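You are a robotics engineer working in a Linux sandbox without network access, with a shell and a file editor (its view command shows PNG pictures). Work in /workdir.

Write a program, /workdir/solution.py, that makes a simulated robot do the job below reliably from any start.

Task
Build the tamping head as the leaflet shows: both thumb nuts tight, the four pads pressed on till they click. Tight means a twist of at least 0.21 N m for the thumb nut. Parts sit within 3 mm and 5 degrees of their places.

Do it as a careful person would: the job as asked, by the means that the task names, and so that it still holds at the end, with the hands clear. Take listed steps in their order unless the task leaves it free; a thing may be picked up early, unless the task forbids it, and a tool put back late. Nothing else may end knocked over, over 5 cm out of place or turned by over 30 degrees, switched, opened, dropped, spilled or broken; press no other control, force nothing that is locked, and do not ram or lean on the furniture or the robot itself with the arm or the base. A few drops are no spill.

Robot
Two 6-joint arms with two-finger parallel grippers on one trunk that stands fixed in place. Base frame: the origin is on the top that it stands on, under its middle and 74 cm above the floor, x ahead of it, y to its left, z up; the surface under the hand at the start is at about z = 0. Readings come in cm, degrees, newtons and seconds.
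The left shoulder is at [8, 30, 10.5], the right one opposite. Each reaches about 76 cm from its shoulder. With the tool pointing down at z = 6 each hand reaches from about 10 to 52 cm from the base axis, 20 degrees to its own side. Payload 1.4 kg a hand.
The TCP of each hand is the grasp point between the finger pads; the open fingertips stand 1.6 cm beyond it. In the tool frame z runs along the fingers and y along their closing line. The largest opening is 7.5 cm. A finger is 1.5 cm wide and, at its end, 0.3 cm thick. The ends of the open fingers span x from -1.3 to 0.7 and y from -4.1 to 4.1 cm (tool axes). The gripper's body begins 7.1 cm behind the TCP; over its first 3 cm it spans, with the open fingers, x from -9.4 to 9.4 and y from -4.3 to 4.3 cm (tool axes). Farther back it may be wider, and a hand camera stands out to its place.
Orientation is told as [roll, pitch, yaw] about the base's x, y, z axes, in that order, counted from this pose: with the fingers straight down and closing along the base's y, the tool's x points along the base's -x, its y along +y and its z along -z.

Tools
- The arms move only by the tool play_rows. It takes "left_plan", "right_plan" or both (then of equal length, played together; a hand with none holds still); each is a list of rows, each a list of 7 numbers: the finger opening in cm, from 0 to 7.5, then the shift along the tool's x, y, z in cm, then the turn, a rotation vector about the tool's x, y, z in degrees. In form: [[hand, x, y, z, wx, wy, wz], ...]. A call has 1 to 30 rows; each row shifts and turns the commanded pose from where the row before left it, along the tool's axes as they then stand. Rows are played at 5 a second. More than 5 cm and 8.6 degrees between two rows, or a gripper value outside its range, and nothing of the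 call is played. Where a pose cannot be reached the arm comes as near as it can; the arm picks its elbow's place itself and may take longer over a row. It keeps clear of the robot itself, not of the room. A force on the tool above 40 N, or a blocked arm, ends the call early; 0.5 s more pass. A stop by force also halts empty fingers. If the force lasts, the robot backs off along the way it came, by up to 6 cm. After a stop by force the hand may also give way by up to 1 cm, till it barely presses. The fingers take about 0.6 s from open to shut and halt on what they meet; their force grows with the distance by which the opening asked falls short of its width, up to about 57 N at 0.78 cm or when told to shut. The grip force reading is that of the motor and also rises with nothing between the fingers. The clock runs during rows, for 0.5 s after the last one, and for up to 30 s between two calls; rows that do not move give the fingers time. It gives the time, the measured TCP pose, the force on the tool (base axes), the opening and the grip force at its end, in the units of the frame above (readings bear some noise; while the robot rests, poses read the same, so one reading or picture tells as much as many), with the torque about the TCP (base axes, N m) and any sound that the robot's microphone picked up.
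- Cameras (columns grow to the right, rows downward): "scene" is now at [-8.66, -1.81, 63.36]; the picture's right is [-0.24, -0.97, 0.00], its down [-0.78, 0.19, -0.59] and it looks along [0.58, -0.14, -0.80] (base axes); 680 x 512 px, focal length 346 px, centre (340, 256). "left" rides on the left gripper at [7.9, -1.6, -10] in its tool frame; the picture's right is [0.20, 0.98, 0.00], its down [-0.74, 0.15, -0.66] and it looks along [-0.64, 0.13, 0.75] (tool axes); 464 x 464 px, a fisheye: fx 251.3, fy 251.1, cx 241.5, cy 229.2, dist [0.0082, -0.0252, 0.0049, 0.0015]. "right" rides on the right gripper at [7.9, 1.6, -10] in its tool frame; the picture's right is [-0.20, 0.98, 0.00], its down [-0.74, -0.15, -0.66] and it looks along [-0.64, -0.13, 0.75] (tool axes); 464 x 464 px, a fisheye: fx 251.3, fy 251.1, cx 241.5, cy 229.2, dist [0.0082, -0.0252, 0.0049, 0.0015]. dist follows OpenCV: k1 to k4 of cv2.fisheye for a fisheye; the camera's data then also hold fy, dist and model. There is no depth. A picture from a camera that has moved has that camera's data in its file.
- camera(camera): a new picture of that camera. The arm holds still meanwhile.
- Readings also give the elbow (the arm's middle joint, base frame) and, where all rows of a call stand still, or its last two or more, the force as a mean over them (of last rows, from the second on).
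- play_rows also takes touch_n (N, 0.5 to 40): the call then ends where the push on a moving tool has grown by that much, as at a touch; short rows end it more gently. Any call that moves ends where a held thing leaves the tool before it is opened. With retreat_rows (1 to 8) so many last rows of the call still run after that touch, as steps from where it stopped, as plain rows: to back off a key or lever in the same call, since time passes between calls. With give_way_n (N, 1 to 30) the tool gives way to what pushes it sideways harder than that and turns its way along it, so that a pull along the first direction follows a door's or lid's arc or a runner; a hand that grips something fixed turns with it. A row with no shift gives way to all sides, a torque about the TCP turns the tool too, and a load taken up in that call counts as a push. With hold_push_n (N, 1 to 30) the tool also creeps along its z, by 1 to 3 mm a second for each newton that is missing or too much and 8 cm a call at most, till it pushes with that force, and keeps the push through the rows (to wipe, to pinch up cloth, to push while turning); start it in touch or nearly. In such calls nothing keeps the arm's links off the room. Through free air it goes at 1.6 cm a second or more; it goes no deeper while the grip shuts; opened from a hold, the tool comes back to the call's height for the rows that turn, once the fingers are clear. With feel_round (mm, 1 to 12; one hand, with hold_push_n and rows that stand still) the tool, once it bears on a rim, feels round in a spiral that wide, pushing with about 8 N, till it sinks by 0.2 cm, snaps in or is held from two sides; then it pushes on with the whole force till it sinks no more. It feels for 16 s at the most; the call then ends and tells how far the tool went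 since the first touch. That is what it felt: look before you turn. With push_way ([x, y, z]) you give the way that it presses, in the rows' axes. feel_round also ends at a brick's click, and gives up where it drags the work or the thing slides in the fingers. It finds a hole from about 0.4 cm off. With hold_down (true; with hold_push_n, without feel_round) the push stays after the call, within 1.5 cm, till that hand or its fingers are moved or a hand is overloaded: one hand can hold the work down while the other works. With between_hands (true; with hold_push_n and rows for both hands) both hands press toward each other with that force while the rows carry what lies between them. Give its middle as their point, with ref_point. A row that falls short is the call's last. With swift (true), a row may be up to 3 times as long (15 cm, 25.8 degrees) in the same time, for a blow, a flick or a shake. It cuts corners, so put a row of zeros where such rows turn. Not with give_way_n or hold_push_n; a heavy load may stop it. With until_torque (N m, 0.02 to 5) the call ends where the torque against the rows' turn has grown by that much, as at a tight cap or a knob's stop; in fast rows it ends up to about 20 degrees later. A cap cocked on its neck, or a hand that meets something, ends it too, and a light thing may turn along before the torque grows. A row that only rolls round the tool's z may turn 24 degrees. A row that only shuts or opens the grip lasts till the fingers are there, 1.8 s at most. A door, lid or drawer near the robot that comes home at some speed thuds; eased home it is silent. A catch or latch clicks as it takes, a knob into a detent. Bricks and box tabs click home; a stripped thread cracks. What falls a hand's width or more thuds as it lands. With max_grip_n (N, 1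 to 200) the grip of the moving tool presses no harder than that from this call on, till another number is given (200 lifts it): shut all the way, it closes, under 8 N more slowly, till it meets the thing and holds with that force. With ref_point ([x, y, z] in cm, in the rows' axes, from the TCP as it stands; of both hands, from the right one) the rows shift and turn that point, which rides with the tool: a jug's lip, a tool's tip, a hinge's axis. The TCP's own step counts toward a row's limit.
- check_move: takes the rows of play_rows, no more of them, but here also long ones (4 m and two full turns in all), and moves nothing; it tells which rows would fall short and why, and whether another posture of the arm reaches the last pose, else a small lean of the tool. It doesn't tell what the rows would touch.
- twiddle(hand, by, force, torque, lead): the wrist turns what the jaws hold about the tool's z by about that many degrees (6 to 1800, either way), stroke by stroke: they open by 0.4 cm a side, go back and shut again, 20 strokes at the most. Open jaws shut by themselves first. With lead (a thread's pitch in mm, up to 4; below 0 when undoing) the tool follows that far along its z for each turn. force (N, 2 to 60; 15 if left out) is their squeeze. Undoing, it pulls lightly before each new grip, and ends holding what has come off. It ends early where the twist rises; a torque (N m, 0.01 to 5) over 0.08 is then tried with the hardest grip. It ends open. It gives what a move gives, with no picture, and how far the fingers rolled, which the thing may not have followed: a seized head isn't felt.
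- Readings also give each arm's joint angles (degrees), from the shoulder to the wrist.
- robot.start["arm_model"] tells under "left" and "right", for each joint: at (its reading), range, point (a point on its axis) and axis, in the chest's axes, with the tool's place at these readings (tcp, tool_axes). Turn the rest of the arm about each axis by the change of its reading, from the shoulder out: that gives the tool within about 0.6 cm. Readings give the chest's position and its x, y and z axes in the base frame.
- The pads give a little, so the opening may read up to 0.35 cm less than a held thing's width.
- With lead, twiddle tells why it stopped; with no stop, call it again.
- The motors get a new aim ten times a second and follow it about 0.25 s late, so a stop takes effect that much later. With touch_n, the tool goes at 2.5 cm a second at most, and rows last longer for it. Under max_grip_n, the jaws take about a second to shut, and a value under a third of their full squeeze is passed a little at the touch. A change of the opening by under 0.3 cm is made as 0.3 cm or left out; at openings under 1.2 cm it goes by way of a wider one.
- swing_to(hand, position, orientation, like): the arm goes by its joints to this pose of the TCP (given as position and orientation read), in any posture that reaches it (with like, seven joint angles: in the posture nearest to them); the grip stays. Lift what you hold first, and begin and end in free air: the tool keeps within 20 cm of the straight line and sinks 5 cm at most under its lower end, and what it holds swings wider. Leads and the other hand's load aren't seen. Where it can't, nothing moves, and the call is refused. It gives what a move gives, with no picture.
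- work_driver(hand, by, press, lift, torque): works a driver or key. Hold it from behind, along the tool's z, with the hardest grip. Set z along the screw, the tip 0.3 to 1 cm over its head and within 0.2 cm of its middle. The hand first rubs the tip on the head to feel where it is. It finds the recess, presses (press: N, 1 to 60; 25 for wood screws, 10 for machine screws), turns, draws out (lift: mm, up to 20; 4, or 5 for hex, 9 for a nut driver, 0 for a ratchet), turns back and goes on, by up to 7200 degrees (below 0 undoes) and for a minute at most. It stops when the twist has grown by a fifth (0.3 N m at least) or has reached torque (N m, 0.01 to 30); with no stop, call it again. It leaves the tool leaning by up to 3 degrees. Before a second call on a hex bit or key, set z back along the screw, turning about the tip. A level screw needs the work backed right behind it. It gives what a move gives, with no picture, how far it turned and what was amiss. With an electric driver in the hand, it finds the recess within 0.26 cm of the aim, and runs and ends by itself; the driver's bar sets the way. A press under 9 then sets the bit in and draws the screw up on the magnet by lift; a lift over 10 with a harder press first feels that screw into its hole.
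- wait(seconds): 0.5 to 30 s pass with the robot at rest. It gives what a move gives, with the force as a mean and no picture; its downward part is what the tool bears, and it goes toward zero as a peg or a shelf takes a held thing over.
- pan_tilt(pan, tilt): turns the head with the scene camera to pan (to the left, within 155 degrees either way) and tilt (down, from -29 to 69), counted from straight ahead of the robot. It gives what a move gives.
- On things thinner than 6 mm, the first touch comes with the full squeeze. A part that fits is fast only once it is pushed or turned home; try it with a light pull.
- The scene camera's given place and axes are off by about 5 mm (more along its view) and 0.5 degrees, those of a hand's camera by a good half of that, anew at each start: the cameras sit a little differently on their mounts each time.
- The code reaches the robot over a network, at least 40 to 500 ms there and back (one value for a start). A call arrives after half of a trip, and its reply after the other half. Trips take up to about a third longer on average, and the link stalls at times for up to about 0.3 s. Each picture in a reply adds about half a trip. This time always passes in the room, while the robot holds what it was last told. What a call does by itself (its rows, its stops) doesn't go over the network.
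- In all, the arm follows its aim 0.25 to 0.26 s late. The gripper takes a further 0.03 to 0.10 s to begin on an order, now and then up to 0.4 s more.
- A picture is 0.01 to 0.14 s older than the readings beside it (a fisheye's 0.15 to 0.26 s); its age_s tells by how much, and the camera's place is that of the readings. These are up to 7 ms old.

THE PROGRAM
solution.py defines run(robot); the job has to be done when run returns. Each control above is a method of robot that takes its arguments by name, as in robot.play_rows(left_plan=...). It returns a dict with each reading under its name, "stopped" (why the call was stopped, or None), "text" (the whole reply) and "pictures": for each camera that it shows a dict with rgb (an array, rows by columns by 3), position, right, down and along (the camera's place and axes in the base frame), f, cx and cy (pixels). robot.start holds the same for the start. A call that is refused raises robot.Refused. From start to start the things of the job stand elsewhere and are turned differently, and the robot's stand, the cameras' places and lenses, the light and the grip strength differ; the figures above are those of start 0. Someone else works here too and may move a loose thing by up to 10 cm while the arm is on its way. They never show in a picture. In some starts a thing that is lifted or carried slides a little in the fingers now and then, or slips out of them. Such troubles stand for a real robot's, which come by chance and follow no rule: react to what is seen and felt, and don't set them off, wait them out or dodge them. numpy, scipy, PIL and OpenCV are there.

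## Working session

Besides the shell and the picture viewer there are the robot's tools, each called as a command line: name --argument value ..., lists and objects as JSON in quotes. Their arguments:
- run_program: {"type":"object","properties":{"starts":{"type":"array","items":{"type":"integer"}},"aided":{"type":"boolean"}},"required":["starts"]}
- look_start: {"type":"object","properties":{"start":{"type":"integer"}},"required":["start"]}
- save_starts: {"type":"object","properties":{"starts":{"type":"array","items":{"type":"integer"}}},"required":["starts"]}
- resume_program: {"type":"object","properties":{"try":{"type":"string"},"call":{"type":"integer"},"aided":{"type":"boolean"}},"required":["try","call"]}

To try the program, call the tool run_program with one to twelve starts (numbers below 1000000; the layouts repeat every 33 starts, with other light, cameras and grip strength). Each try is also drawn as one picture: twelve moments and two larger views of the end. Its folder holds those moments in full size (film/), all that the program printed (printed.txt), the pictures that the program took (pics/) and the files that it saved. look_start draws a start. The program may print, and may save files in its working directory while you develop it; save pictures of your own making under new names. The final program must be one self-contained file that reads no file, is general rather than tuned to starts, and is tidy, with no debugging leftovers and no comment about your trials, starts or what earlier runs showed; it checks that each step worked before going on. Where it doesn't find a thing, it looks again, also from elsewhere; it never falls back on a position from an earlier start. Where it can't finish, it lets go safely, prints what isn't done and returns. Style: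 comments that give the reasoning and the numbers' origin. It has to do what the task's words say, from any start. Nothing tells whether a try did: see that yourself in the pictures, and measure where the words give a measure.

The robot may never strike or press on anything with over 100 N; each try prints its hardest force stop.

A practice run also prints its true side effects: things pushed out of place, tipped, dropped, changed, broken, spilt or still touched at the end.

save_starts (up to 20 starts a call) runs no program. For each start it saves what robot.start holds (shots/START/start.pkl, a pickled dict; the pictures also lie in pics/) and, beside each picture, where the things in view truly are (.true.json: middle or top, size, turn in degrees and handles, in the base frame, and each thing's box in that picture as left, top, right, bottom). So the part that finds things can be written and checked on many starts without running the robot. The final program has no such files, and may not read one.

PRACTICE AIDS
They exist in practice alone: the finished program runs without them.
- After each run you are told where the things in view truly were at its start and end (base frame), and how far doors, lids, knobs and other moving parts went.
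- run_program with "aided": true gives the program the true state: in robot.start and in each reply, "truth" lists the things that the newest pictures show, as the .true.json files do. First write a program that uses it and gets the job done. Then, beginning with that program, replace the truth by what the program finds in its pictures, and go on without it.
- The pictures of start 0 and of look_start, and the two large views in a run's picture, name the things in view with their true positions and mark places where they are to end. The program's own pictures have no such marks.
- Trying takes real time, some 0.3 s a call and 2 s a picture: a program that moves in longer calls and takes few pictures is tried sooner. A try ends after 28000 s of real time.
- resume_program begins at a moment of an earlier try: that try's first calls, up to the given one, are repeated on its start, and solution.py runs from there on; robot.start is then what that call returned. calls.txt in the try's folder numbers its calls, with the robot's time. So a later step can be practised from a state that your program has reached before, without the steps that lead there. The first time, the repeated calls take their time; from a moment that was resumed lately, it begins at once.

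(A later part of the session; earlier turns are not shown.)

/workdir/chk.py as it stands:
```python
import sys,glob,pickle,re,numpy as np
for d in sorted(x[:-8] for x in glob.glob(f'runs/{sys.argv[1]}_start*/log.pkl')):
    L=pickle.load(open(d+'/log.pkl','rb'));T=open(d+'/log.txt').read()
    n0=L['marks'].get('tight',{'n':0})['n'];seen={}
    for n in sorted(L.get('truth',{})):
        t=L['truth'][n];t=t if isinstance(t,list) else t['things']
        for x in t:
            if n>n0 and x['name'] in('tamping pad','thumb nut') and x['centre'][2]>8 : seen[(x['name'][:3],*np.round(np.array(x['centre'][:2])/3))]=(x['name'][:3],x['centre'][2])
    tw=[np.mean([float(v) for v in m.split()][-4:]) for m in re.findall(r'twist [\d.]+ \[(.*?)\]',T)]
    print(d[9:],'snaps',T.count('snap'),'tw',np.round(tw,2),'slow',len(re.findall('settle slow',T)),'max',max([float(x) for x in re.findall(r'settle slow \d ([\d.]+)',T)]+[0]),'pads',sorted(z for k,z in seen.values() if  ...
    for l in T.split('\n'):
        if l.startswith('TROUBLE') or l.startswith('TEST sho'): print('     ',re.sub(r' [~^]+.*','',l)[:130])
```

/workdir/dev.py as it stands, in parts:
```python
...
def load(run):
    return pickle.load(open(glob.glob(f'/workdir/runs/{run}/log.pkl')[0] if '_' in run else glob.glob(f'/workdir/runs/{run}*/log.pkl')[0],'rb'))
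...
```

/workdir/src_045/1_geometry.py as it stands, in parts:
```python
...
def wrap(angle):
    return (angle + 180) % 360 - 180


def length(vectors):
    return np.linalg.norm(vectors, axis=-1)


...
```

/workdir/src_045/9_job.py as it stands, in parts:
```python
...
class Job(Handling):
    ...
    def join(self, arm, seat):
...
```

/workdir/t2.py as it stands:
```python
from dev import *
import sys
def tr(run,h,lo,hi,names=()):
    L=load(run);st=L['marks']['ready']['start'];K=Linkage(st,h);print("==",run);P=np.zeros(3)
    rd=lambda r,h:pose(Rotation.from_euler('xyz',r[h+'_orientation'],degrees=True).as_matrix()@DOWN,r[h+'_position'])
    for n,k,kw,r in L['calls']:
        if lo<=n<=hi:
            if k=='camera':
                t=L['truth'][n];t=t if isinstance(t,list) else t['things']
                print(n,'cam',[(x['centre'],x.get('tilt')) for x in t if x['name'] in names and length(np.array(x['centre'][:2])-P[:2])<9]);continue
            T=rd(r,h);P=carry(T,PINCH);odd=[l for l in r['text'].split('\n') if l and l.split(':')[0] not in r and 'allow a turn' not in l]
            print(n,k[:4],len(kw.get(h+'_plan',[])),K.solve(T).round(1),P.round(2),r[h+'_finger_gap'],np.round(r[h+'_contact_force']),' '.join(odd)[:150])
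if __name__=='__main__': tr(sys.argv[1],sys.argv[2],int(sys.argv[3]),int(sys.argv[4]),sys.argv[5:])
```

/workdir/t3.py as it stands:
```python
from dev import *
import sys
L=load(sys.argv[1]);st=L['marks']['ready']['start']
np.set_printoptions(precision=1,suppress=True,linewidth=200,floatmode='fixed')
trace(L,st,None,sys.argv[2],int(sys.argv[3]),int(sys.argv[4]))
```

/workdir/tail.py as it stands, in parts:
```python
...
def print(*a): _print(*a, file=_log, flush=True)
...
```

run_program --starts '[180,187,178,182,174,173,169,165,189,179,168,185]' --aided true

```text
start 180: the program ran to its end; ended at 2295 s after 893 calls; force stops 0; side effects: none; picture: runs/045_start180/film.png
truly, at the start (base frame, cm): air manifold middle [31.3, 3.1, 5.0], turned 55.0 degrees; cylinder barrel middle [74.8, 14.7, 2.5], turned -116.0 degrees; piston rod middle [57.7, 18.9, 3.8], turned 7.0 degrees; cylinder barrel middle [70.4, 45.6, 2.5], turned -72.0 degrees; piston rod middle [50.2, 21.7, 3.8], turned -52.0 degrees; cylinder barrel middle [79.6, 30.4, 2.5], turned -101.0 degrees; piston rod middle [47.4, 46.7, 3.8], turned -175.0 degrees; cylinder barrel middle [38.8, 40.1, 2.5], turned 89.0 degrees; piston rod middle [24.5, 31.3, 3.8], turned 140.0 degrees; guide plate middle [32.6, 21.2, 0.6], turned -135.0 degrees; tamping pad middle [47.3, -1.0, 1.3], turned -125.0 degrees; tamping pad middle [34.4, -20.3, 1.3], turned 68.0 degrees; tamping pad middle [6.8, -7.9, 1.3], turned 58.0 degrees; tamping pad middle [15.3, 21.4, 1.3], turned -119.0 degrees; thumb nut middle [12.5, 8.7, 0.9], turned 22.0 degrees; thumb nut middle [36.9, -9.3, 0.9], turned -123.0 degrees
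truly, at the end (base frame, cm): air manifold middle [31.3, 3.1, 5.0], turned 55.0 degrees; cylinder barrel middle [26.2, -4.3, 4.9], turned -150.0 degrees; piston rod middle [29.6, 0.7, 6.8], turned -31.0 degrees; cylinder barrel middle [29.6, 0.7, 4.9], turned 167.0 degrees; piston rod middle [26.1, -4.3, 6.8], turned -97.0 degrees; cylinder barrel middle [36.5, 10.5, 4.9], turned -169.0 degrees; cylinder barrel middle [33.1, 5.6, 4.9], turned 34.0 degrees; piston rod middle [36.4, 10.5, 6.8], turned 105.0 degrees; guide plate middle [31.3, 3.2, 8.0], turned -125.0 degrees; tamping pad middle [33.1, 5.6, 10.9], turned -140.0 degrees; tamping pad middle [29.6, 0.7, 10.9], turned 104.0 degrees; tamping pad middle [26.1, -4.3, 10.9], turned -16.0 degrees; tamping pad middle [36.4, 10.5, 10.9], turned 175.0 degrees; thumb nut middle [39.2, 14.3, 9.4], turned 4.0 degrees; thumb nut middle [23.5, -8.2, 9.4], turned -121.0 degrees
ok last ['pad0', 'end'] troubles 5 real 2917

start 187: the program ran to its end; ended at 1793 s after 802 calls; force stops 0; side effects: none; picture: runs/045_start187/film.png
truly, at the start (base frame, cm): air manifold middle [35.0, -12.9, 5.0], turned 139.0 degrees; cylinder barrel middle [39.4, -4.3, 2.5], turned -129.0 degrees; piston rod middle [10.8, 16.0, 3.8], turned -73.0 degrees; cylinder barrel middle [9.5, -9.0, 2.5], turned -5.0 degrees; piston rod middle [5.5, -14.7, 3.8], turned -42.0 degrees; cylinder barrel middle [15.9, 25.9, 2.5], turned -178.0 degrees; piston rod middle [18.8, 3.8, 3.8], turned 46.0 degrees; cylinder barrel middle [42.3, 1.6, 2.5], turned -147.0 degrees; piston rod middle [46.0, -13.0, 3.8], turned 176.0 degrees; guide plate middle [25.5, -24.1, 0.6], turned -42.0 degrees; tamping pad middle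 [75.3, -38.1, 1.3], turned 176.0 degrees; tamping pad middle [53.3, -24.7, 1.3], turned 146.0 degrees; tamping pad middle [61.5, -28.8, 1.3], turned -15.0 degrees; tamping pad middle [67.3, -34.4, 1.3], turned 7.0 degrees; thumb nut middle [61.3, -51.8, 0.9], turned -136.0 degrees; piston holder middle [24.0, 12.7, 0.8], turned -45.0 degrees
truly, at the end (base frame, cm): air manifold middle [35.0, -12.9, 5.0], turned 139.0 degrees; cylinder barrel middle [37.2, -14.9, 4.9], turned -140.0 degrees; cylinder barrel middle [41.7, -18.8, 4.9], turned -56.0 degrees; piston rod middle [37.2, -14.9, 6.8], turned -135.0 degrees; cylinder barrel middle [32.7, -10.9, 4.9], turned 105.0 degrees; piston rod middle [32.7, -10.9, 6.8], turned 16.0 degrees; cylinder barrel middle [28.1, -7.0, 4.9], turned -169.0 degrees; guide plate middle [35.0, -12.9, 8.0], turned -41.0 degrees; tamping pad middle [37.2, -14.9, 10.9], turned 167.0 degrees; tamping pad middle [32.7, -10.9, 10.9], turned -165.0 degrees; tamping pad middle [41.7, -18.9, 10.9], turned -17.0 degrees; tamping pad middle [28.1, -7.0, 10.9], turned 5.0 degrees; thumb nut middle [24.6, -3.9, 9.5], turned -73.0 degrees
ok last ['pad0', 'end'] troubles 2 real 2461

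start 178: the program ran to its end; ended at 2055 s after 876 calls; force stops 0; side effects: none; picture: runs/045_start178/film.png
truly, at the start (base frame, cm): air manifold middle [38.1, 12.8, 5.0], turned -133.0 degrees; cylinder barrel middle [40.0, 37.1, 2.5], turned -148.0 degrees; piston rod middle [57.0, 52.5, 3.8], turned -64.0 degrees; cylinder barrel middle [60.4, 15.7, 2.5], turned -75.0 degrees; piston rod middle [66.0, 20.4, 3.8], turned -51.0 degrees; cylinder barrel middle [54.5, 32.8, 2.5], turned -38.0 degrees; piston rod middle [48.6, 12.8, 3.8], turned 30.0 degrees; cylinder barrel middle [47.1, 36.3, 2.5], turned 63.0 degrees; piston rod middle [79.2, 25.9, 3.8], turned 95.0 degrees; guide plate middle [24.7, 19.6, 0.6], turned -123.0 degrees; tamping pad middle [45.3, 5.6, 1.3], turned -100.0 degrees; tamping pad middle [18.8, -8.0, 1.3], turned 85.0 degrees; tamping pad middle [28.7, -9.6, 1.3], turned 24.0 degrees; tamping pad middle [22.3, -19.1, 1.3], turned 1.0 degrees; thumb nut middle [22.5, -0.3, 0.9], turned 22.0 degrees; thumb nut middle [14.8, -1.1, 0.9], turned -50.0 degrees
truly, at the end (base frame, cm): air manifold middle [38.1, 12.8, 5.0], turned -133.0 degrees; cylinder barrel middle [40.1, 15.0, 4.9], turned 179.0 degrees; cylinder barrel middle [36.1, 10.6, 4.9], turned 12.0 degrees; cylinder barrel middle [44.2, 19.3, 4.9], turned -27.0 degrees; cylinder barrel middle [32.0, 6.1, 4.9], turned 68.0 degrees; guide plate middle [38.1, 12.8, 8.0], turned -133.0 degrees; tamping pad middle [32.0, 6.1, 10.9], turned -84.0 degrees; tamping pad middle [44.2, 19.3, 10.9], turned -168.0 degrees; tamping pad middle [40.1, 15.0, 10.9], turned 51.0 degrees; tamping pad middle [36.0, 10.6, 10.9], turned 99.0 degrees; thumb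 nut middle [47.4, 22.8, 9.4], turned -154.0 degrees; thumb nut middle [28.8, 2.7, 9.5], turned -35.0 degrees
ok last ['pad0', 'end'] troubles 3 real 2674

start 182: the program ran to its end; ended at 1860 s after 814 calls; force stops 0; side effects: none; picture: runs/045_start182/film.png
truly, at the start (base frame, cm): air manifold middle [37.5, -16.3, 5.0], turned 127.0 degrees; cylinder barrel middle [6.4, 5.4, 2.5], turned -108.0 degrees; piston rod middle [22.8, 30.5, 3.8], turned 100.0 degrees; cylinder barrel middle [13.0, 1.7, 2.5], turned 58.0 degrees; piston rod middle [4.7, -17.3, 3.8], turned 170.0 degrees; cylinder barrel middle [-0.6, 15.7, 2.5], turned -57.0 degrees; piston rod middle [39.9, -5.2, 3.8], turned -130.0 degrees; cylinder barrel middle [-5.8, -6.9, 2.5], turned 17.0 degrees; piston rod middle [35.7, 0.0, 3.8], turned -35.0 degrees; guide plate middle [23.7, -18.0, 0.6], turned -48.0 degrees; tamping pad middle [59.1, -43.4, 1.3], turned 55.0 degrees; tamping pad middle [24.8, -33.0, 1.3], turned -96.0 degrees; tamping pad middle [53.4, -33.2, 1.3], turned 130.0 degrees; tamping pad middle [61.6, -31.7, 1.3], turned 146.0 degrees; thumb nut middle [40.1, -36.1, 0.9], turned -10.0 degrees; thumb nut middle [53.1, -15.3, 0.9], turned 150.0 degrees
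truly, at the end (base frame, cm): air manifold middle [37.5, -16.3, 5.0], turned 127.0 degrees; cylinder barrel middle [39.3, -18.7, 4.9], turned 177.0 degrees; piston rod middle [42.8, -23.5, 6.8], turned 17.0 degrees; cylinder barrel middle [35.7, -13.8, 4.9], turned 35.0 degrees; cylinder barrel middle [32.1, -9.1, 4.9], turned 86.0 degrees; piston rod middle [35.7, -13.8, 6.8], turned -133.0 degrees; cylinder barrel middle [42.8, -23.5, 4.9], turned 112.0 degrees; piston rod middle [32.1, -9.1, 6.8], turned -28.0 degrees; guide plate middle [37.5, -16.3, 8.0], turned -54.0 degrees; tamping pad middle [39.2, -18.7, 10.9], turned 41.0 degrees; tamping pad middle [35.7, -13.8, 10.9], turned -71.0 degrees; tamping pad middle [42.8, -23.5, 10.9], turned 95.0 degrees; tamping pad middle [32.1, -9.1, 10.9], turned 152.0 degrees; thumb nut middle [29.4, -5.3, 9.5], turned 45.0 degrees; thumb nut middle [45.7, -27.3, 9.4], turned 85.0 degrees
ok last ['pad0', 'end'] troubles 2 real 2560

start 174: the program ran to its end; ended at 1883 s after 798 calls; force stops 0; side effects: none; picture: runs/045_start174/film.png
truly, at the start (base frame, cm): air manifold middle [39.6, 17.3, 5.0], turned -133.0 degrees; cylinder barrel middle [37.1, 40.3, 2.5], turned -116.0 degrees; piston rod middle [58.5, 40.8, 3.8], turned -55.0 degrees; cylinder barrel middle [59.6, 55.7, 2.5], turned 33.0 degrees; piston rod middle [46.7, 38.8, 3.8], turned -63.0 degrees; cylinder barrel middle [52.1, 6.3, 2.5], turned -93.0 degrees; piston rod middle [56.0, 18.7, 3.8], turned -94.0 degrees; cylinder barrel middle [41.1, 7.7, 2.5], turned -145.0 degrees; piston rod middle [75.6, 41.2, 3.8], turned 48.0 degrees; guide plate middle [33.6, 22.9, 0.6], turned -136.0 degrees; tamping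 pad middle [13.4, -2.1, 1.3], turned 14.0 degrees; tamping pad middle [20.1, -20.1, 1.3], turned -21.0 degrees; tamping pad middle [46.4, -0.7, 1.3], turned -122.0 degrees; tamping pad middle [31.5, -4.5, 1.3], turned 96.0 degrees; thumb nut middle [17.2, 23.1, 0.9], turned -83.0 degrees; thumb nut middle [8.7, 5.1, 0.9], turned 101.0 degrees
truly, at the end (base frame, cm): air manifold middle [39.6, 17.3, 5.0], turned -133.0 degrees; cylinder barrel middle [41.6, 19.6, 4.9], turned -151.0 degrees; cylinder barrel middle [37.6, 15.2, 4.9], turned -40.0 degrees; cylinder barrel middle [45.7, 23.9, 4.9], turned -35.0 degrees; cylinder barrel middle [33.5, 10.8, 4.9], turned -147.0 degrees; guide plate middle [39.6, 17.4, 8.0], turned -133.0 degrees; tamping pad middle [33.4, 10.8, 10.9], turned 153.0 degrees; tamping pad middle [45.7, 23.9, 10.9], turned 96.0 degrees; tamping pad middle [37.5, 15.2, 10.9], turned -114.0 degrees; tamping pad middle [41.6, 19.6, 10.9], turned 165.0 degrees; thumb nut middle [30.3, 7.3, 9.5], turned -98.0 degrees; thumb nut middle [48.9, 27.4, 9.4], turned 149.0 degrees
ok last ['pad0', 'end'] troubles 3 real 2597

start 173: the program ran to its end; ended at 1817 s after 791 calls; force stops 0; side effects: none; picture: runs/045_start173/film.png
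truly, at the start (base frame, cm): air manifold middle [38.2, 14.6, 5.0], turned -134.0 degrees; cylinder barrel middle [37.0, -2.0, 2.5], turned -105.0 degrees; piston rod middle [52.2, 35.5, 3.8], turned -55.0 degrees; cylinder barrel middle [57.3, 46.6, 2.5], turned -20.0 degrees; piston rod middle [47.1, 11.6, 3.8], turned 86.0 degrees; cylinder barrel middle [43.5, 31.8, 2.5], turned 165.0 degrees; piston rod middle [56.8, 39.2, 3.8], turned 167.0 degrees; cylinder barrel middle [36.1, 43.2, 2.5], turned 65.0 degrees; piston rod middle [53.1, 12.7, 3.8], turned 137.0 degrees; guide plate middle [26.7, 19.5, 0.6], turned -148.0 degrees; tamping pad middle [19.7, -14.4, 1.3], turned 58.0 degrees; tamping pad middle [21.3, 0.0, 1.3], turned 37.0 degrees; tamping pad middle [7.0, -15.3, 1.3], turned -41.0 degrees; tamping pad middle [26.1, -21.0, 1.3], turned 178.0 degrees; thumb nut middle [25.4, -9.3, 0.9], turned 102.0 degrees; thumb nut middle [16.0, -7.7, 0.9], turned -137.0 degrees
truly, at the end (base frame, cm): air manifold middle [38.2, 14.6, 5.0], turned -134.0 degrees; cylinder barrel middle [32.0, 8.1, 4.9], turned -89.0 degrees; piston rod middle [40.2, 16.8, 6.8], turned -89.0 degrees; cylinder barrel middle [44.4, 21.1, 4.9], turned -4.0 degrees; cylinder barrel middle [40.2, 16.8, 4.9], turned 142.0 degrees; cylinder barrel middle [36.1, 12.4, 4.9], turned 71.0 degrees; guide plate middle [38.1, 14.6, 8.0], turned -134.0 degrees; tamping pad middle [32.0, 8.1, 10.9], turned 65.0 degrees; tamping pad middle [36.1, 12.4, 10.9], turned 83.0 degrees; tamping pad middle [40.2, 16.8, 10.9], turned 96.0 degrees; tamping pad middle [44.4, 21.1, 10.9], turned -116.0 degrees; thumb nut middle [28.8, 4.7, 9.5], turned 117.0 degrees; thumb nut middle [47.6, 24.5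, 9.4], turned -139.0 degrees
ok last ['pad0', 'end'] troubles 2 real 2574

start 169: the program ran to its end; ended at 1521 s after 760 calls; force stops 0; side effects: none; picture: runs/045_start169/film.png
truly, at the start (base frame, cm): air manifold middle [37.6, 15.2, 5.0], turned -138.0 degrees; cylinder barrel middle [41.1, 55.3, 2.5], turned -10.0 degrees; piston rod middle [48.3, 7.4, 3.8], turned 149.0 degrees; cylinder barrel middle [38.3, 48.5, 2.5], turned 60.0 degrees; piston rod middle [49.8, 39.1, 3.8], turned 121.0 degrees; cylinder barrel middle [49.1, 32.3, 2.5], turned -31.0 degrees; piston rod middle [64.3, 25.9, 3.8], turned 41.0 degrees; cylinder barrel middle [23.0, 27.2, 2.5], turned -149.0 degrees; piston rod middle [19.4, 34.8, 3.8], turned -163.0 degrees; guide plate middle [30.9, 22.6, 0.6], turned -133.0 degrees; tamping pad middle [15.3, -16.4, 1.3], turned -75.0 degrees; tamping pad middle [14.5, 18.6, 1.3], turned -82.0 degrees; tamping pad middle [25.8, -13.2, 1.3], turned 47.0 degrees; tamping pad middle [21.7, -1.5, 1.3], turned 59.0 degrees; thumb nut middle [38.5, 2.8, 0.9], turned 107.0 degrees; thumb nut middle [30.6, -5.0, 0.9], turned 134.0 degrees
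truly, at the end (base frame, cm): air manifold middle [37.6, 15.2, 5.0], turned -138.0 degrees; cylinder barrel middle [44.3, 21.2, 4.9], turned -8.0 degrees; cylinder barrel middle [35.4, 13.2, 4.9], turned 0.0 degrees; cylinder barrel middle [30.9, 9.2, 4.9], turned -21.0 degrees; cylinder barrel middle [39.8, 17.2, 4.9], turned -149.0 degrees; piston rod middle [30.8, 9.2, 6.8], turned 128.0 degrees; guide plate middle [37.5, 15.2, 8.0], turned -138.0 degrees; tamping pad middle [30.8, 9.2, 10.9], turned -41.0 degrees; tamping pad middle [39.8, 17.2, 10.9], turned -51.0 degrees; tamping pad middle [44.3, 21.2, 10.9], turned 109.0 degrees; tamping pad middle [35.3, 13.3, 10.9], turned 90.0 degrees; thumb nut middle [47.8, 24.3, 9.4], turned 56.0 degrees; thumb nut middle [27.4, 6.0, 9.5], turned 126.0 degrees
ok last ['pad0', 'end'] troubles 0 real 2291

start 165: the program ran to its end; ended at 1688 s after 716 calls; force stops 0; side effects: none; picture: runs/045_start165/film.png
truly, at the start (base frame, cm): air manifold middle [32.7, -12.9, 5.0], turned -88.0 degrees; cylinder barrel middle [27.3, 13.0, 2.5], turned 71.0 degrees; piston rod middle [46.0, -6.0, 3.8], turned -93.0 degrees; cylinder barrel middle [24.7, 20.1, 2.5], turned -67.0 degrees; piston rod middle [59.8, 10.8, 3.8], turned -145.0 degrees; cylinder barrel middle [47.6, -0.9, 2.5], turned -129.0 degrees; piston rod middle [19.9, 14.7, 3.8], turned -167.0 degrees; cylinder barrel middle [54.3, 17.6, 2.5], turned -174.0 degrees; piston rod middle [47.6, 6.5, 3.8], turned -158.0 degrees; guide plate middle [19.9, -17.8, 0.6], turned -110.0 degrees; tamping pad middle [47.4, -44.7, 1.3], turned 23.0 degrees; tamping pad middle [34.1, -49.2, 1.3], turned -152.0 degrees; tamping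 pad middle [47.4, -20.1, 1.3], turned -72.0 degrees; tamping pad middle [24.1, -38.0, 1.3], turned 120.0 degrees; thumb nut middle [38.9, -32.8, 0.9], turned 21.0 degrees; thumb nut middle [43.2, -12.7, 0.9], turned 131.0 degrees
truly, at the end (base frame, cm): air manifold middle [32.7, -12.9, 5.0], turned -88.0 degrees; cylinder barrel middle [32.8, -15.9, 4.9], turned 31.0 degrees; piston rod middle [32.8, -15.9, 6.8], turned -90.0 degrees; cylinder barrel middle [32.5, -3.9, 4.9], turned -86.0 degrees; piston rod middle [32.6, -10.0, 6.8], turned -153.0 degrees; cylinder barrel middle [33.0, -21.9, 4.9], turned -108.0 degrees; cylinder barrel middle [32.6, -9.9, 4.9], turned 137.0 degrees; piston rod middle [32.4, -3.9, 6.8], turned -176.0 degrees; guide plate middle [32.7, -13.0, 8.0], turned -88.0 degrees; tamping pad middle [32.8, -15.9, 10.9], turned 75.0 degrees; tamping pad middle [32.6, -10.0, 10.9], turned -61.0 degrees; tamping pad middle [32.4, -3.9, 10.9], turned -41.0 degrees; tamping pad middle [33.0, -21.9, 10.9], turned -137.0 degrees; thumb nut middle [33.2, -26.6, 9.5], turned 30.0 degrees; thumb nut middle [32.3, 0.8, 9.4], turned 78.0 degrees
ok last ['pad0', 'end'] troubles 2 real 2306

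start 189: the program ran to its end; ended at 1792 s after 803 calls; force stops 0; side effects: none; picture: runs/045_start189/film.png
truly, at the start (base frame, cm): air manifold middle [35.2, 7.9, 5.0], turned -137.0 degrees; cylinder barrel middle [38.7, 50.9, 2.5], turned -74.0 degrees; piston rod middle [29.6, 31.8, 3.8], turned 133.0 degrees; cylinder barrel middle [47.8, 36.3, 2.5], turned -54.0 degrees; piston rod middle [55.3, 7.8, 3.8], turned -111.0 degrees; cylinder barrel middle [75.2, 17.2, 2.5], turned -56.0 degrees; piston rod middle [69.7, 35.8, 3.8], turned 102.0 degrees; cylinder barrel middle [56.3, 40.4, 2.5], turned 147.0 degrees; piston rod middle [48.3, 21.8, 3.8], turned -172.0 degrees; guide plate middle [31.5, 19.9, 0.6], turned 38.0 degrees; tamping pad middle [23.8, -27.0, 1.3], turned -83.0 degrees; tamping pad middle [19.6, -10.4, 1.3], turned -171.0 degrees; tamping pad middle [29.5, -11.3, 1.3], turned -100.0 degrees; tamping pad middle [13.6, 3.2, 1.3], turned -59.0 degrees; thumb nut middle [15.1, -15.6, 0.9], turned -50.0 degrees; thumb nut middle [40.8, -6.9, 0.9], turned 109.0 degrees
truly, at the end (base frame, cm): air manifold middle [35.2, 7.9, 5.0], turned -137.0 degrees; cylinder barrel middle [33.0, 5.9, 4.9], turned -151.0 degrees; cylinder barrel middle [37.4, 9.9, 4.9], turned -42.0 degrees; cylinder barrel middle [28.7, 1.7, 4.9], turned -155.0 degrees; cylinder barrel middle [41.7, 14.1, 4.9], turned 140.0 degrees; guide plate middle [35.2, 7.9, 8.0], turned 43.0 degrees; tamping pad middle [28.6, 1.7, 10.9], turned -31.0 degrees; tamping pad middle [41.7, 14.1, 10.9], turned -87.0 degrees; tamping pad middle [33.0, 5.9, 10.9], turned -86.0 degrees; tamping pad middle [37.4, 10.0, 10.9], turned 65.0 degrees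; thumb nut middle [45.2, 17.3, 9.4], turned -36.0 degrees; thumb nut middle [25.3, -1.5, 9.5], turned 129.0 degrees
ok last ['pad0', 'end'] troubles 2 real 2384

start 179: the program ran to its end; ended at 1775 s after 822 calls; force stops 0; side effects: none; picture: runs/045_start179/film.png
truly, at the start (base frame, cm): air manifold middle [34.7, 7.2, 5.0], turned -134.0 degrees; cylinder barrel middle [43.4, 47.2, 2.5], turned -161.0 degrees; piston rod middle [68.1, 24.4, 3.8], turned 21.0 degrees; cylinder barrel middle [51.4, 34.4, 2.5], turned 59.0 degrees; piston rod middle [55.0, 10.2, 3.8], turned 88.0 degrees; piston rod middle [76.6, 28.3, 3.8], turned -142.0 degrees; cylinder barrel middle [44.4, -1.0, 2.5], turned 66.0 degrees; piston rod middle [53.4, 48.3, 3.8], turned -134.0 degrees; guide plate middle [27.7, 30.3, 0.6], turned 64.0 degrees; tamping pad middle [36.2, -9.6, 1.3], turned -18.0 degrees; tamping pad middle [17.1, -10.4, 1.3], turned -75.0 degrees; tamping pad middle [6.1, -13.9, 1.3], turned -166.0 degrees; tamping pad middle [28.2, -12.3, 1.3], turned -172.0 degrees; thumb nut middle [14.7, 15.8, 0.9], turned -10.0 degrees; thumb nut middle [34.0, -3.5, 0.9], turned 133.0 degrees; piston seals carton middle [26.9, -46.7, 4.0], turned -139.0 degrees
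truly, at the end (base frame, cm): air manifold middle [34.7, 7.2, 5.0], turned -134.0 degrees; cylinder barrel middle [36.7, 9.3, 4.9], turned 145.0 degrees; cylinder barrel middle [32.6, 5.0, 4.9], turned -56.0 degrees; cylinder barrel middle [40.9, 13.7, 4.9], turned 169.0 degrees; cylinder barrel middle [28.4, 0.7, 4.9], turned 83.0 degrees; piston rod middle [36.7, 9.3, 6.8], turned 171.0 degrees; guide plate middle [34.7, 7.2, 8.0], turned 46.0 degrees; tamping pad middle [40.9, 13.7, 10.9], turned -2.0 degrees; tamping pad middle [28.4, 0.7, 10.9], turned -78.0 degrees; tamping pad middle [36.7, 9.3, 10.9], turned 115.0 degrees; tamping pad middle [32.5, 5.1, 10.9], turned -156.0 degrees; thumb nut middle [25.2, -2.7, 9.5], turned -27.0 degrees; thumb nut middle [44.2, 17.1, 9.4], turned 33.0 degrees
ok last ['pad0', 'end'] troubles 1 real 2360

start 168: the program ran to its end; ended at 2150 s after 838 calls; force stops 0; side effects: none; picture: runs/045_start168/film.png
truly, at the start (base frame, cm): air manifold middle [32.8, 7.3, 5.0], turned -128.0 degrees; cylinder barrel middle [36.8, 51.7, 2.5], turned 75.0 degrees; piston rod middle [54.6, 40.4, 3.8], turned -120.0 degrees; cylinder barrel middle [49.0, 28.6, 2.5], turned 120.0 degrees; piston rod middle [42.6, 32.2, 3.8], turned -144.0 degrees; cylinder barrel middle [23.0, 26.4, 2.5], turned -42.0 degrees; piston rod middle [42.8, 41.2, 3.8], turned 10.0 degrees; cylinder barrel middle [56.7, 48.1, 2.5], turned 146.0 degrees; piston rod middle [51.0, 17.2, 3.8], turned 37.0 degrees; guide plate middle [26.5, 17.1, 0.6], turned -138.0 degrees; tamping pad middle [16.2, 19.4, 1.3], turned 146.0 degrees; tamping pad middle [24.3, -13.8, 1.3], turned -90.0 degrees; tamping pad middle [33.8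, -7.8, 1.3], turned 38.0 degrees; tamping pad middle [12.8, -22.4, 1.3], turned 101.0 degrees; thumb nut middle [42.8, 1.4, 0.9], turned 151.0 degrees; thumb nut middle [39.8, -4.2, 0.9], turned -94.0 degrees
truly, at the end (base frame, cm): air manifold middle [32.8, 7.4, 5.0], turned -127.0 degrees; cylinder barrel middle [31.0, 5.0, 4.9], turned -53.0 degrees; piston rod middle [38.2, 14.5, 6.8], turned -157.0 degrees; cylinder barrel middle [34.6, 9.8, 4.9], turned 82.0 degrees; piston rod middle [34.5, 9.8, 6.8], turned 179.0 degrees; cylinder barrel middle [27.3, 0.2, 4.9], turned -120.0 degrees; cylinder barrel middle [38.2, 14.5, 4.9], turned 168.0 degrees; guide plate middle [32.7, 7.4, 8.0], turned -127.0 degrees; tamping pad middle [34.5, 9.8, 10.9], turned 129.0 degrees; tamping pad middle [30.9, 5.0, 10.9], turned -88.0 degrees; tamping pad middle [27.3, 0.3, 10.9], turned -49.0 degrees; tamping pad middle [38.2, 14.5, 10.9], turned 154.0 degrees; thumb nut middle [41.1, 18.2, 9.4], turned 97.0 degrees; thumb nut middle [24.5, -3.5, 9.5], turned -72.0 degrees
ok last ['pad0', 'end'] troubles 2 real 2869

start 185: the program ran to its end; ended at 1495 s after 693 calls; force stops 0; side effects: none; picture: runs/045_start185/film.png
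truly, at the start (base frame, cm): air manifold middle [33.5, 0.1, 5.0], turned -92.0 degrees; cylinder barrel middle [8.1, 15.1, 2.5], turned 135.0 degrees; piston rod middle [44.6, 42.8, 3.8], turned -78.0 degrees; cylinder barrel middle [31.7, 31.8, 2.5], turned 87.0 degrees; piston rod middle [34.6, 19.4, 3.8], turned -31.0 degrees; cylinder barrel middle [56.9, 28.6, 2.5], turned 162.0 degrees; piston rod middle [32.6, 25.3, 3.8], turned -101.0 degrees; cylinder barrel middle [46.8, 6.8, 2.5], turned -14.0 degrees; piston rod middle [44.5, 13.3, 3.8], turned 159.0 degrees; guide plate middle [22.8, 22.5, 0.6], turned 82.0 degrees; tamping pad middle [54.3, -24.3, 1.3], turned 25.0 degrees; tamping pad middle [49.4, -8.6, 1.3], turned 105.0 degrees; tamping pad middle [31.2, -25.5, 1.3], turned 32.0 degrees; tamping pad middle [41.5, -22.6, 1.3], turned -58.0 degrees; thumb nut middle [46.1, -2.0, 0.9], turned -112.0 degrees; thumb nut middle [23.4, -31.3, 0.9], turned -162.0 degrees
truly, at the end (base frame, cm): air manifold middle [33.5, 0.1, 5.0], turned -92.0 degrees; cylinder barrel middle [33.7, 9.0, 4.9], turned 73.0 degrees; cylinder barrel middle [33.3, -2.9, 4.9], turned 26.0 degrees; piston rod middle [33.5, 3.1, 6.8], turned -53.0 degrees; cylinder barrel middle [33.1, -8.9, 4.9], turned 112.0 degrees; cylinder barrel middle [33.5, 3.1, 4.9], turned -6.0 degrees; piston rod middle [33.7, 9.1, 6.8], turned 148.0 degrees; guide plate middle [33.4, 0.1, 8.0], turned 88.0 degrees; tamping pad middle [33.3, -2.9, 10.9], turned 83.0 degrees; tamping pad middle [33.7, 9.1, 10.9], turned 122.0 degrees; tamping pad middle [33.1, -8.9, 10.9], turned 70.0 degrees; tamping pad middle [33.5, 3.1, 10.9], turned -21.0 degrees; thumb nut middle [33.9, 13.8, 9.4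], turned -137.0 degrees; thumb nut middle [33.0, -13.6, 9.5], turned -130.0 degrees
ok last ['pad0', 'end'] troubles 0 real 2053
```

```bash
cd /workdir; python chk.py 045 | sed 's/ pads.*//'
```

```text
start165 snaps 4 tw [0.37 0.38 0.38] slow 2 max 0.3
      TROUBLE a barrel rests otherwise than it seemed to 77
      TROUBLE the right hand cannot get there 130
start168 snaps 4 tw [0.38 0.38 0.41] slow 7 max 0.14
      TROUBLE a piston rod has slipped out of the hand 217
      TROUBLE the left arm was stopped on its way 806
start169 snaps 4 tw [0.3  0.3  0.4  0.36 0.59] slow 5 max 0.19
start173 snaps 4 tw [0.36 0.36 0.39 0.4 ] slow 8 max 0.78
      TROUBLE the way to a place is barred 741
      TROUBLE the way to a place is barred 751
start174 snaps 4 tw [0.37 0.38 0.45] slow 17 max 0.58
      TROUBLE a place is out of reach 154
      TROUBLE a guide plate has slipped out of the hand 336
      TROUBLE a pad rests otherwise than it seemed to 711
start178 snaps 4 tw [0.36 0.36 0.51] slow 5 max 0.3
      TROUBLE a barrel rests otherwise than it seemed to 122
      TROUBLE something is in the way of a piston rod 225 nter(arm, self.bring(arm, seat), misses)
      TROUBLE a piston rod has slipped out of the hand 346
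start179 snaps 4 tw [0.38 0.36 0.42] slow 28 max 0.54
      TROUBLE the left hand cannot get there 233 elf.fixtures(arm), lenient=True), tools)
start180 snaps 4 tw [0.37 0.44 0.41] slow 1 max 0.1
      TROUBLE the left hand cannot get there 118
      TEST shove 3.1 left [65.96 29.01  0.04] [68.79 26.19  0.04] [ 62.37  32.41   1.76  42.24 134.6  -15.37] 189
      TEST shoved [69.07 26.17 -0.06] 1.1311212797591665 201
      TROUBLE the left arm was stopped on its way 244
      TROUBLE a barrel rests otherwise than it seemed to 258
      TROUBLE a barrel is not between the fingers 268
      TROUBLE a barrel rests otherwise than it seemed to 273
start182 snaps 4 tw [0.37 0.38 0.38] slow 15 max 0.33
      TROUBLE the way to a place is barred 123
      TROUBLE a pad rests otherwise than it seemed to 681
start185 snaps 4 tw [0.36 0.37 0.4 ] slow 5 max 0.63
start187 snaps 4 tw [0.37 0.37 0.37] slow 3 max 0.39
      TROUBLE the right hand cannot get there 676
      TROUBLE a pad is not where it was 732
start189 snaps 4 tw [0.37 0.37 0.59] slow 9 max 0.16
      TROUBLE a barrel rests otherwise than it seemed to 120
      TROUBLE something is in the way of a piston rod 245 nter(arm, self.bring(arm, seat), misses)
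```

```bash
cd /workdir && f(){ echo "== $1 $2"; grep -B$3 -A$4 "^TROUBLE.* $2 " runs/045_start$1/log.txt | grep -v "^MARK\|^A step" | cut -c1-170; }; f 178 225 9 2; f 189 245 9 2; f 180 244 4 7; f 168 806 4 4; grep -B2 -A1 "twist" runs/045_start169/log.txt | cut -c1-170
```

```text
== 178 225
plan piston rod 3.3 left [56.5  52.25] 0 30 -9.0
  picked [0.05 0.08 0.06 0.38 0.06 0.1 ] 1.1 216
  held [-0.17 -0.08  0.16 -0.5   0.88 -0.04] 0.83 44
  held [-0.02 -0.02  0.03  0.15 -0.13  0.  ] 0.83 43
  work [ 0.04  0.06  0.02  0.03 -0.06  0.13] 0.77/185
  held [ 0.01  0.01 -0.    0.15 -0.11 -0.  ] 0.83 43
  work [ 0.04  0.04  0.01  0.02 -0.01  0.13] 0.75/177
  dip [0. 0.] [ 0.82 -0.18] z 0.11 press 1.03 [ 1.56 -0.48  0.73] 225
TROUBLE something is in the way of a piston rod 225 nter(arm, self.bring(arm, seat), misses)
== 189 245
plan piston rod 3.3 left [55.33  6.5 ] 0 30 3.0
  picked [-0.14  0.06 -0.26  0.26  0.23 -0.02] 1.1 237
  held [-0.07  0.01 -0.01 -0.12 -0.5   0.01] 0.88 46
  held [-0.26  0.02  0.19  0.21  1.72  0.03] 0.87 45
  work [ 0.03 -0.02 -0.03  0.05  0.07  0.03] 0.91/191
  held [-0.04  0.    0.03  0.05  0.2   0.01] 0.85 45
  work [ 0.05 -0.01 -0.04  0.05  0.06  0.06] 0.91/188
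  dip [0. 0.] [ 0.86 -0.17] z 0.11 press 0.81 [ 0.5  -1.14  0.34] 245
TROUBLE something is in the way of a piston rod 245 nter(arm, self.bring(arm, seat), misses)
== 180 244
  down [ 0.08 -0.04  0.11  0.05  0.   -0.24] 1.5990132596921987
plan barrel 0.2 left [48.08 37.97] 0 10 9.0
  picked [-0.08 -0.01  0.02  0.08 -0.16 -0.  ] 3.01 240
  held [ 0.01  0.01 -0.03  0.06  0.08 -0.01] 1.00 35
TROUBLE the left arm was stopped on its way 244 ~~~~~~~~~~~^^^^^^^^^^^^^
survey None [] [('leaflet', 54.0, -2.0), ('piston holder', 69.0, 26.0), ('carton', 31.0, -43.0), ('carton', -25.0, -46.0), ('carton', 13.0, -58.0)]
plan barrel 1.9 left [45.  23.5] 0 20 9.0
  rests barrel 0 -> 90 0.99 258
  rests barrel 0 -> 90 1.00 258
  rests barrel 0 -> 90 1.00 258
== 168 806
  press 12 [-0.6, 0.4, 14.1]
  inspect True [ 0.01 -0.01 -0.03  0.12 -0.03  0.01] 0.91 51
plan pad 10.0 left [ 12. -22.] 0 50 (array([44., 30.]), 0)
TROUBLE the left arm was stopped on its way 806 ~~~~~~~~~~~^^^^^^^^^^^^^^^^^^
plan pad 7.6 left [ 12.8  -22.49] 0 40 9.0
  picked [-0.08  0.07 -0.02 -0.16  0.06  0.04] 3.21 819
    turned 72 [-0.1  -0.2   0.03] 0.02 None
  grip 200 [-0.05 -0.06 -0.08] 2.86 533
    twist 19.7 [0.29 0.34 0.37 0.26 0.3  0.32 0.3  0.3  0.25 0.17 0.1  0.1  0.16 0.3  0.28 0.48] -18.4 47.0
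    turned 16 [-0.12  0.04  0.08] 0.48 None
--
    turned 8 [-0.03  0.03  0.16] 0.25 None
  grip 200 [-0.11 -0.11 -0.08] 2.83 561
    twist 13.8 [0.46 0.21 0.3  0.33 0.31 0.31 0.28 0.38 0.47 0.17 0.42 0.31 0.28 0.34 0.31 0.28] -12.4 50.9
    turned 16 [-0.11  0.04  0.05] 0.28 None
--
    turned 8 [-0.11  0.09  0.2 ] 0.29 None
  grip 200 [0.15 0.09 0.12] 2.83 589
    twist 3.5 [0.58 0.24 0.57 0.21] -2.6 51.0
    turned 0 [0.24 0.07 0.23] 0.21 None
--
    turned 136 [ 0.21  0.13 -0.01] 0.03 None
  grip 200 [0.02 0.09 0.2 ] 2.86 613
    twist 7.8 [0.32 0.34 0.36 0.36 0.38 0.32 0.34 0.38 0.36 0.38] -5.4 50.9
    turned 8 [-0.03 -0.09  0.27] 0.38 None
--
    turned 0 [0.05 0.01 0.27] 0.03 None
  grip 200 [-0.18 -0.08 -0.1 ] 2.81 643
    twist 2.2 [0.62 0.6  0.55] -1.2 50.6
    turned 0 [-0.2   0.05 -0.09] 0.55 None
```

```bash
cd /workdir && python t2.py 045_start178 left 220 227 'piston rod' 'cylinder barrel'| cut -c1-200; python t3.py 045_start178 left 222 226; python t2.py 045_start189 left 240 247 'piston rod' 'cylinder barrel'| cut -c1-200; python t3.py 045_start189 left 242 246
```

```text
== 045_start178
220 play 12 [ 43.8  -1.3 101.9  49.8  95.8   8. ] [32.2   6.56 14.48] 1.1 [-1.  1.  1.] 
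221 cam [([31.8, 6.2, 12.5], 2), ([36.0, 10.6, 4.9], 0), ([36.0, 10.6, 6.8], 0), ([32.0, 6.2, 4.9], 0)]
222 play 6 [ 43.4  -2.  105.   46.6  95.7   8.3] [32.37  6.66 13.55] 1.1 [ 2. -3.  0.] 
223 cam [([31.9, 6.1, 11.8], 3), ([36.0, 10.6, 4.9], 0), ([36.0, 10.6, 6.8], 0), ([32.0, 6.2, 4.9], 0)]
224 play 6 [ 43.3  -2.5 105.   46.4  96.4   8.5] [32.59  6.81 13.87] 1.1 [-0. -1. -1.] 
225 play 13 [ 43.2  -0.4 104.7  45.3  97.1   8.5] [33.24  6.53 13.01] 1.1 [-3.  2.  2.] 
226 play 6 [ 43.2   0.8 101.2  48.5  97.    8.6] [33.38  6.41 13.91] 1.1 [-3.  2. -3.] 
227 play 6 [43.1  0.8 97.5 51.9 96.9  8.5] [33.42  6.43 15.54] 1.1 [-3.  2. -2.] 
222 6 dc [-1.1 -3.1  3.4 -3.4  0.0  1.3] dq [-0.4 -0.7  3.1 -3.2 -0.1  0.3] lag [-0.5 -1.3  0.3 -1.2 -0.4  0.5]
224 6 dc [-0.0  1.1 -0.9 -0.1  1.4 -0.0] dq [-0.1 -0.5  0.0 -0.3  0.7  0.2] lag [-0.4  0.3 -0.7 -1.1  0.3  0.3]
225 13 dc [-0.0  3.6  0.0  0.7 -0.0  0.0] dq [-0.1  2.1 -0.3 -1.1  0.7  0.0] lag [-0.3  1.8 -0.3  0.7 -0.3  0.3]
226 6 dc [-0.0 -0.0 -4.6  3.0  0.0 -0.0] dq [-0.0  1.2 -3.5  3.1 -0.0  0.0] lag [-0.3  0.7 -1.4  0.6 -0.3  0.3]
== 045_start189
240 play 26 [31.9  4.  95.9 51.9 90.4  9.2] [37.15  9.96 14.57] 1.1 [ 3. -2.  0.] 
241 cam [([33.1, 5.8, 4.9], 0), ([41.7, 14.1, 6.8], 0), ([37.4, 10.0, 4.9], 0), ([37.1, 10.0, 12.6], 1), ([41.7, 14.1, 4.9], 0)]
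242 play 7 [ 31.4   1.3 101.9  45.4  90.3   8.9] [37.45 10.16 13.61] 1.1 [ 1. -2. -1.] 
243 cam [([33.1, 5.8, 4.9], 0), ([41.7, 14.1, 6.8], 0), ([37.4, 10.0, 4.9], 0), ([37.4, 9.9, 11.6], 2), ([41.7, 14.1, 4.9], 0)]
244 play 6 [ 31.4   1.4 101.9  45.   90.8   9. ] [37.66 10.2  13.66] 1.1 [ 1. -1. -0.] 
245 play 12 [ 31.4   3.1 101.5  43.8  91.5   8.8] [38.38 10.   12.96] 1.1 [-4.  2.  0.] 
246 play 6 [31.5  4.2 98.  47.1 91.6  8.9] [38.53  9.88 13.93] 1.1 [-3.  2. -4.] 
247 play 6 [31.4  4.1 94.4 50.2 91.5  8.9] [38.64  9.86 15.65] 1.1 [-3.  1. -3.] 
242 7 dc [-1.0 -2.7  6.1 -6.7  0.0 -0.2] dq [-0.5 -2.6  6.0 -6.5 -0.1 -0.3] lag [-0.2 -1.4  0.4 -1.3 -0.5 -0.5]
244 6 dc [-0.0  1.1 -0.9 -0.2  1.7 -0.0] dq [ 0.0  0.0 -0.0 -0.3  0.5  0.1] lag [-0.2 -0.3 -0.5 -1.2  0.7 -0.6]
245 12 dc [-0.0  3.6 -0.0  0.7 -0.0  0.0] dq [ 0.0  1.8 -0.4 -1.2  0.7 -0.1] lag [-0.3  1.5 -0.2  0.7  0.0 -0.4]
246 6 dc [-0.0 -0.0 -4.7  2.9  0.0 -0.0] dq [ 0.1  1.1 -3.6  3.2  0.1  0.0] lag [-0.3  0.4 -1.2  0.3 -0.1 -0.5]
```

```bash
cd /workdir && cat > t.py <<'E'
from dev import *
import re
keys=set()
for d in sorted(glob.glob('runs/04[345]_start*/log.pkl')):
    L=pickle.load(open(d,'rb'));M=L['marks'];seq={}
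    for n in sorted(L['truth']):
        t=L['truth'][n];t=t if isinstance(t,list) else t['things']
        for x in t:
            if x['name']=='thumb nut': keys|=set(x)
            if x['name']=='thumb nut' and 9<x['centre'][2]<10.4 and n>M['ate0']['n']:
                k=next((k for k in seq if length(np.array(k)-x['centre'][:2])<3),None) or tuple(x['centre'][:2])
                s=seq.setdefault(k,[]);v=(x['yaw'],x['centre'][2])
                if not s or s[-1][1:]!=v: s.append((n,*v))
    out=[]
    for k,s in seq.items():
        y0=[a for a in s if a[2]>10.05][-1][1] if any(a[2]>10.05 for a in s) else np.nan
        out.append(' '.join('%d'%wrap(y0-a[1]) for a in s if a[2]<9.6)+' z%.1f'%s[-1][2])
    print(d[5:-8].replace('_start',':'),' | '.join(out))
print(keys)
E
python t.py
```

```text
043:102 -134 -135 4 z9.5 | 43 z9.4
043:106 -155 7 z9.5 | 49 z9.4
043:113 -136 5 z9.5 | 44 z9.4
043:114 -137 2 z9.5 | 44 z9.4
043:119 -147 1 z9.5 | 49 z9.4
043:123 -135 -136 4 z9.5 | 47 z9.4
043:126 -149 1 z9.5 | 49 z9.4
043:127 -131 2 z9.5 | 43 z9.4
043:128 -142 2 z9.5 | 45 z9.4
043:129 -139 3 z9.5 | 44 z9.4
043:147 -132 -2 z9.5 | 48 z9.4
043:99 -140 6 z9.5 | 44 z9.4
044:133 -146 -1 z9.5 | 48 49 z9.4
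044:134 -143 6 5 z9.5 | 50 z9.4
044:137 -142 5 z9.5 | 45 z9.4
044:140 -136 7 z9.5 | 44 z9.4
044:141 -137 3 z9.5 | 43 z9.4
044:142 -144 1 z9.5 | 46 45 46 z9.4
044:145 -135 3 z9.5 | 44 45 z9.4
044:149 -128 12 z9.4 | 44 z9.4
044:154 -142 13 z9.4 | 45 z9.4
044:163 -139 11 z9.4 | 45 46 z9.4
044:164 -137 -138 8 z9.5 | 48 49 48 z9.4
045:165 -146 3 z9.5 | 46 z9.4
045:168 -154 0 z9.5 | 47 z9.4
045:169 -143 -1 z9.5 | 53 54 z9.4
045:173 -163 1 z9.5 | 49 z9.4
045:174 -168 1 0 z9.5 | 48 49 z9.4
045:178 -130 5 z9.5 | 41 42 z9.4
045:179 -141 2 1 z9.5 | 47 z9.4
045:180 -141 14 z9.4 | 43 z9.4
045:182 -172 1 z9.5 | 50 z9.4
045:185 -141 5 z9.5 | 44 z9.4
045:187 -149 2 z9.5 | 45 z9.4
045:189 -144 3 z9.5 | 48 z9.4
{'foot_top_z', 'centre', 'tilt', 'size', 'name', 'yaw'}
```

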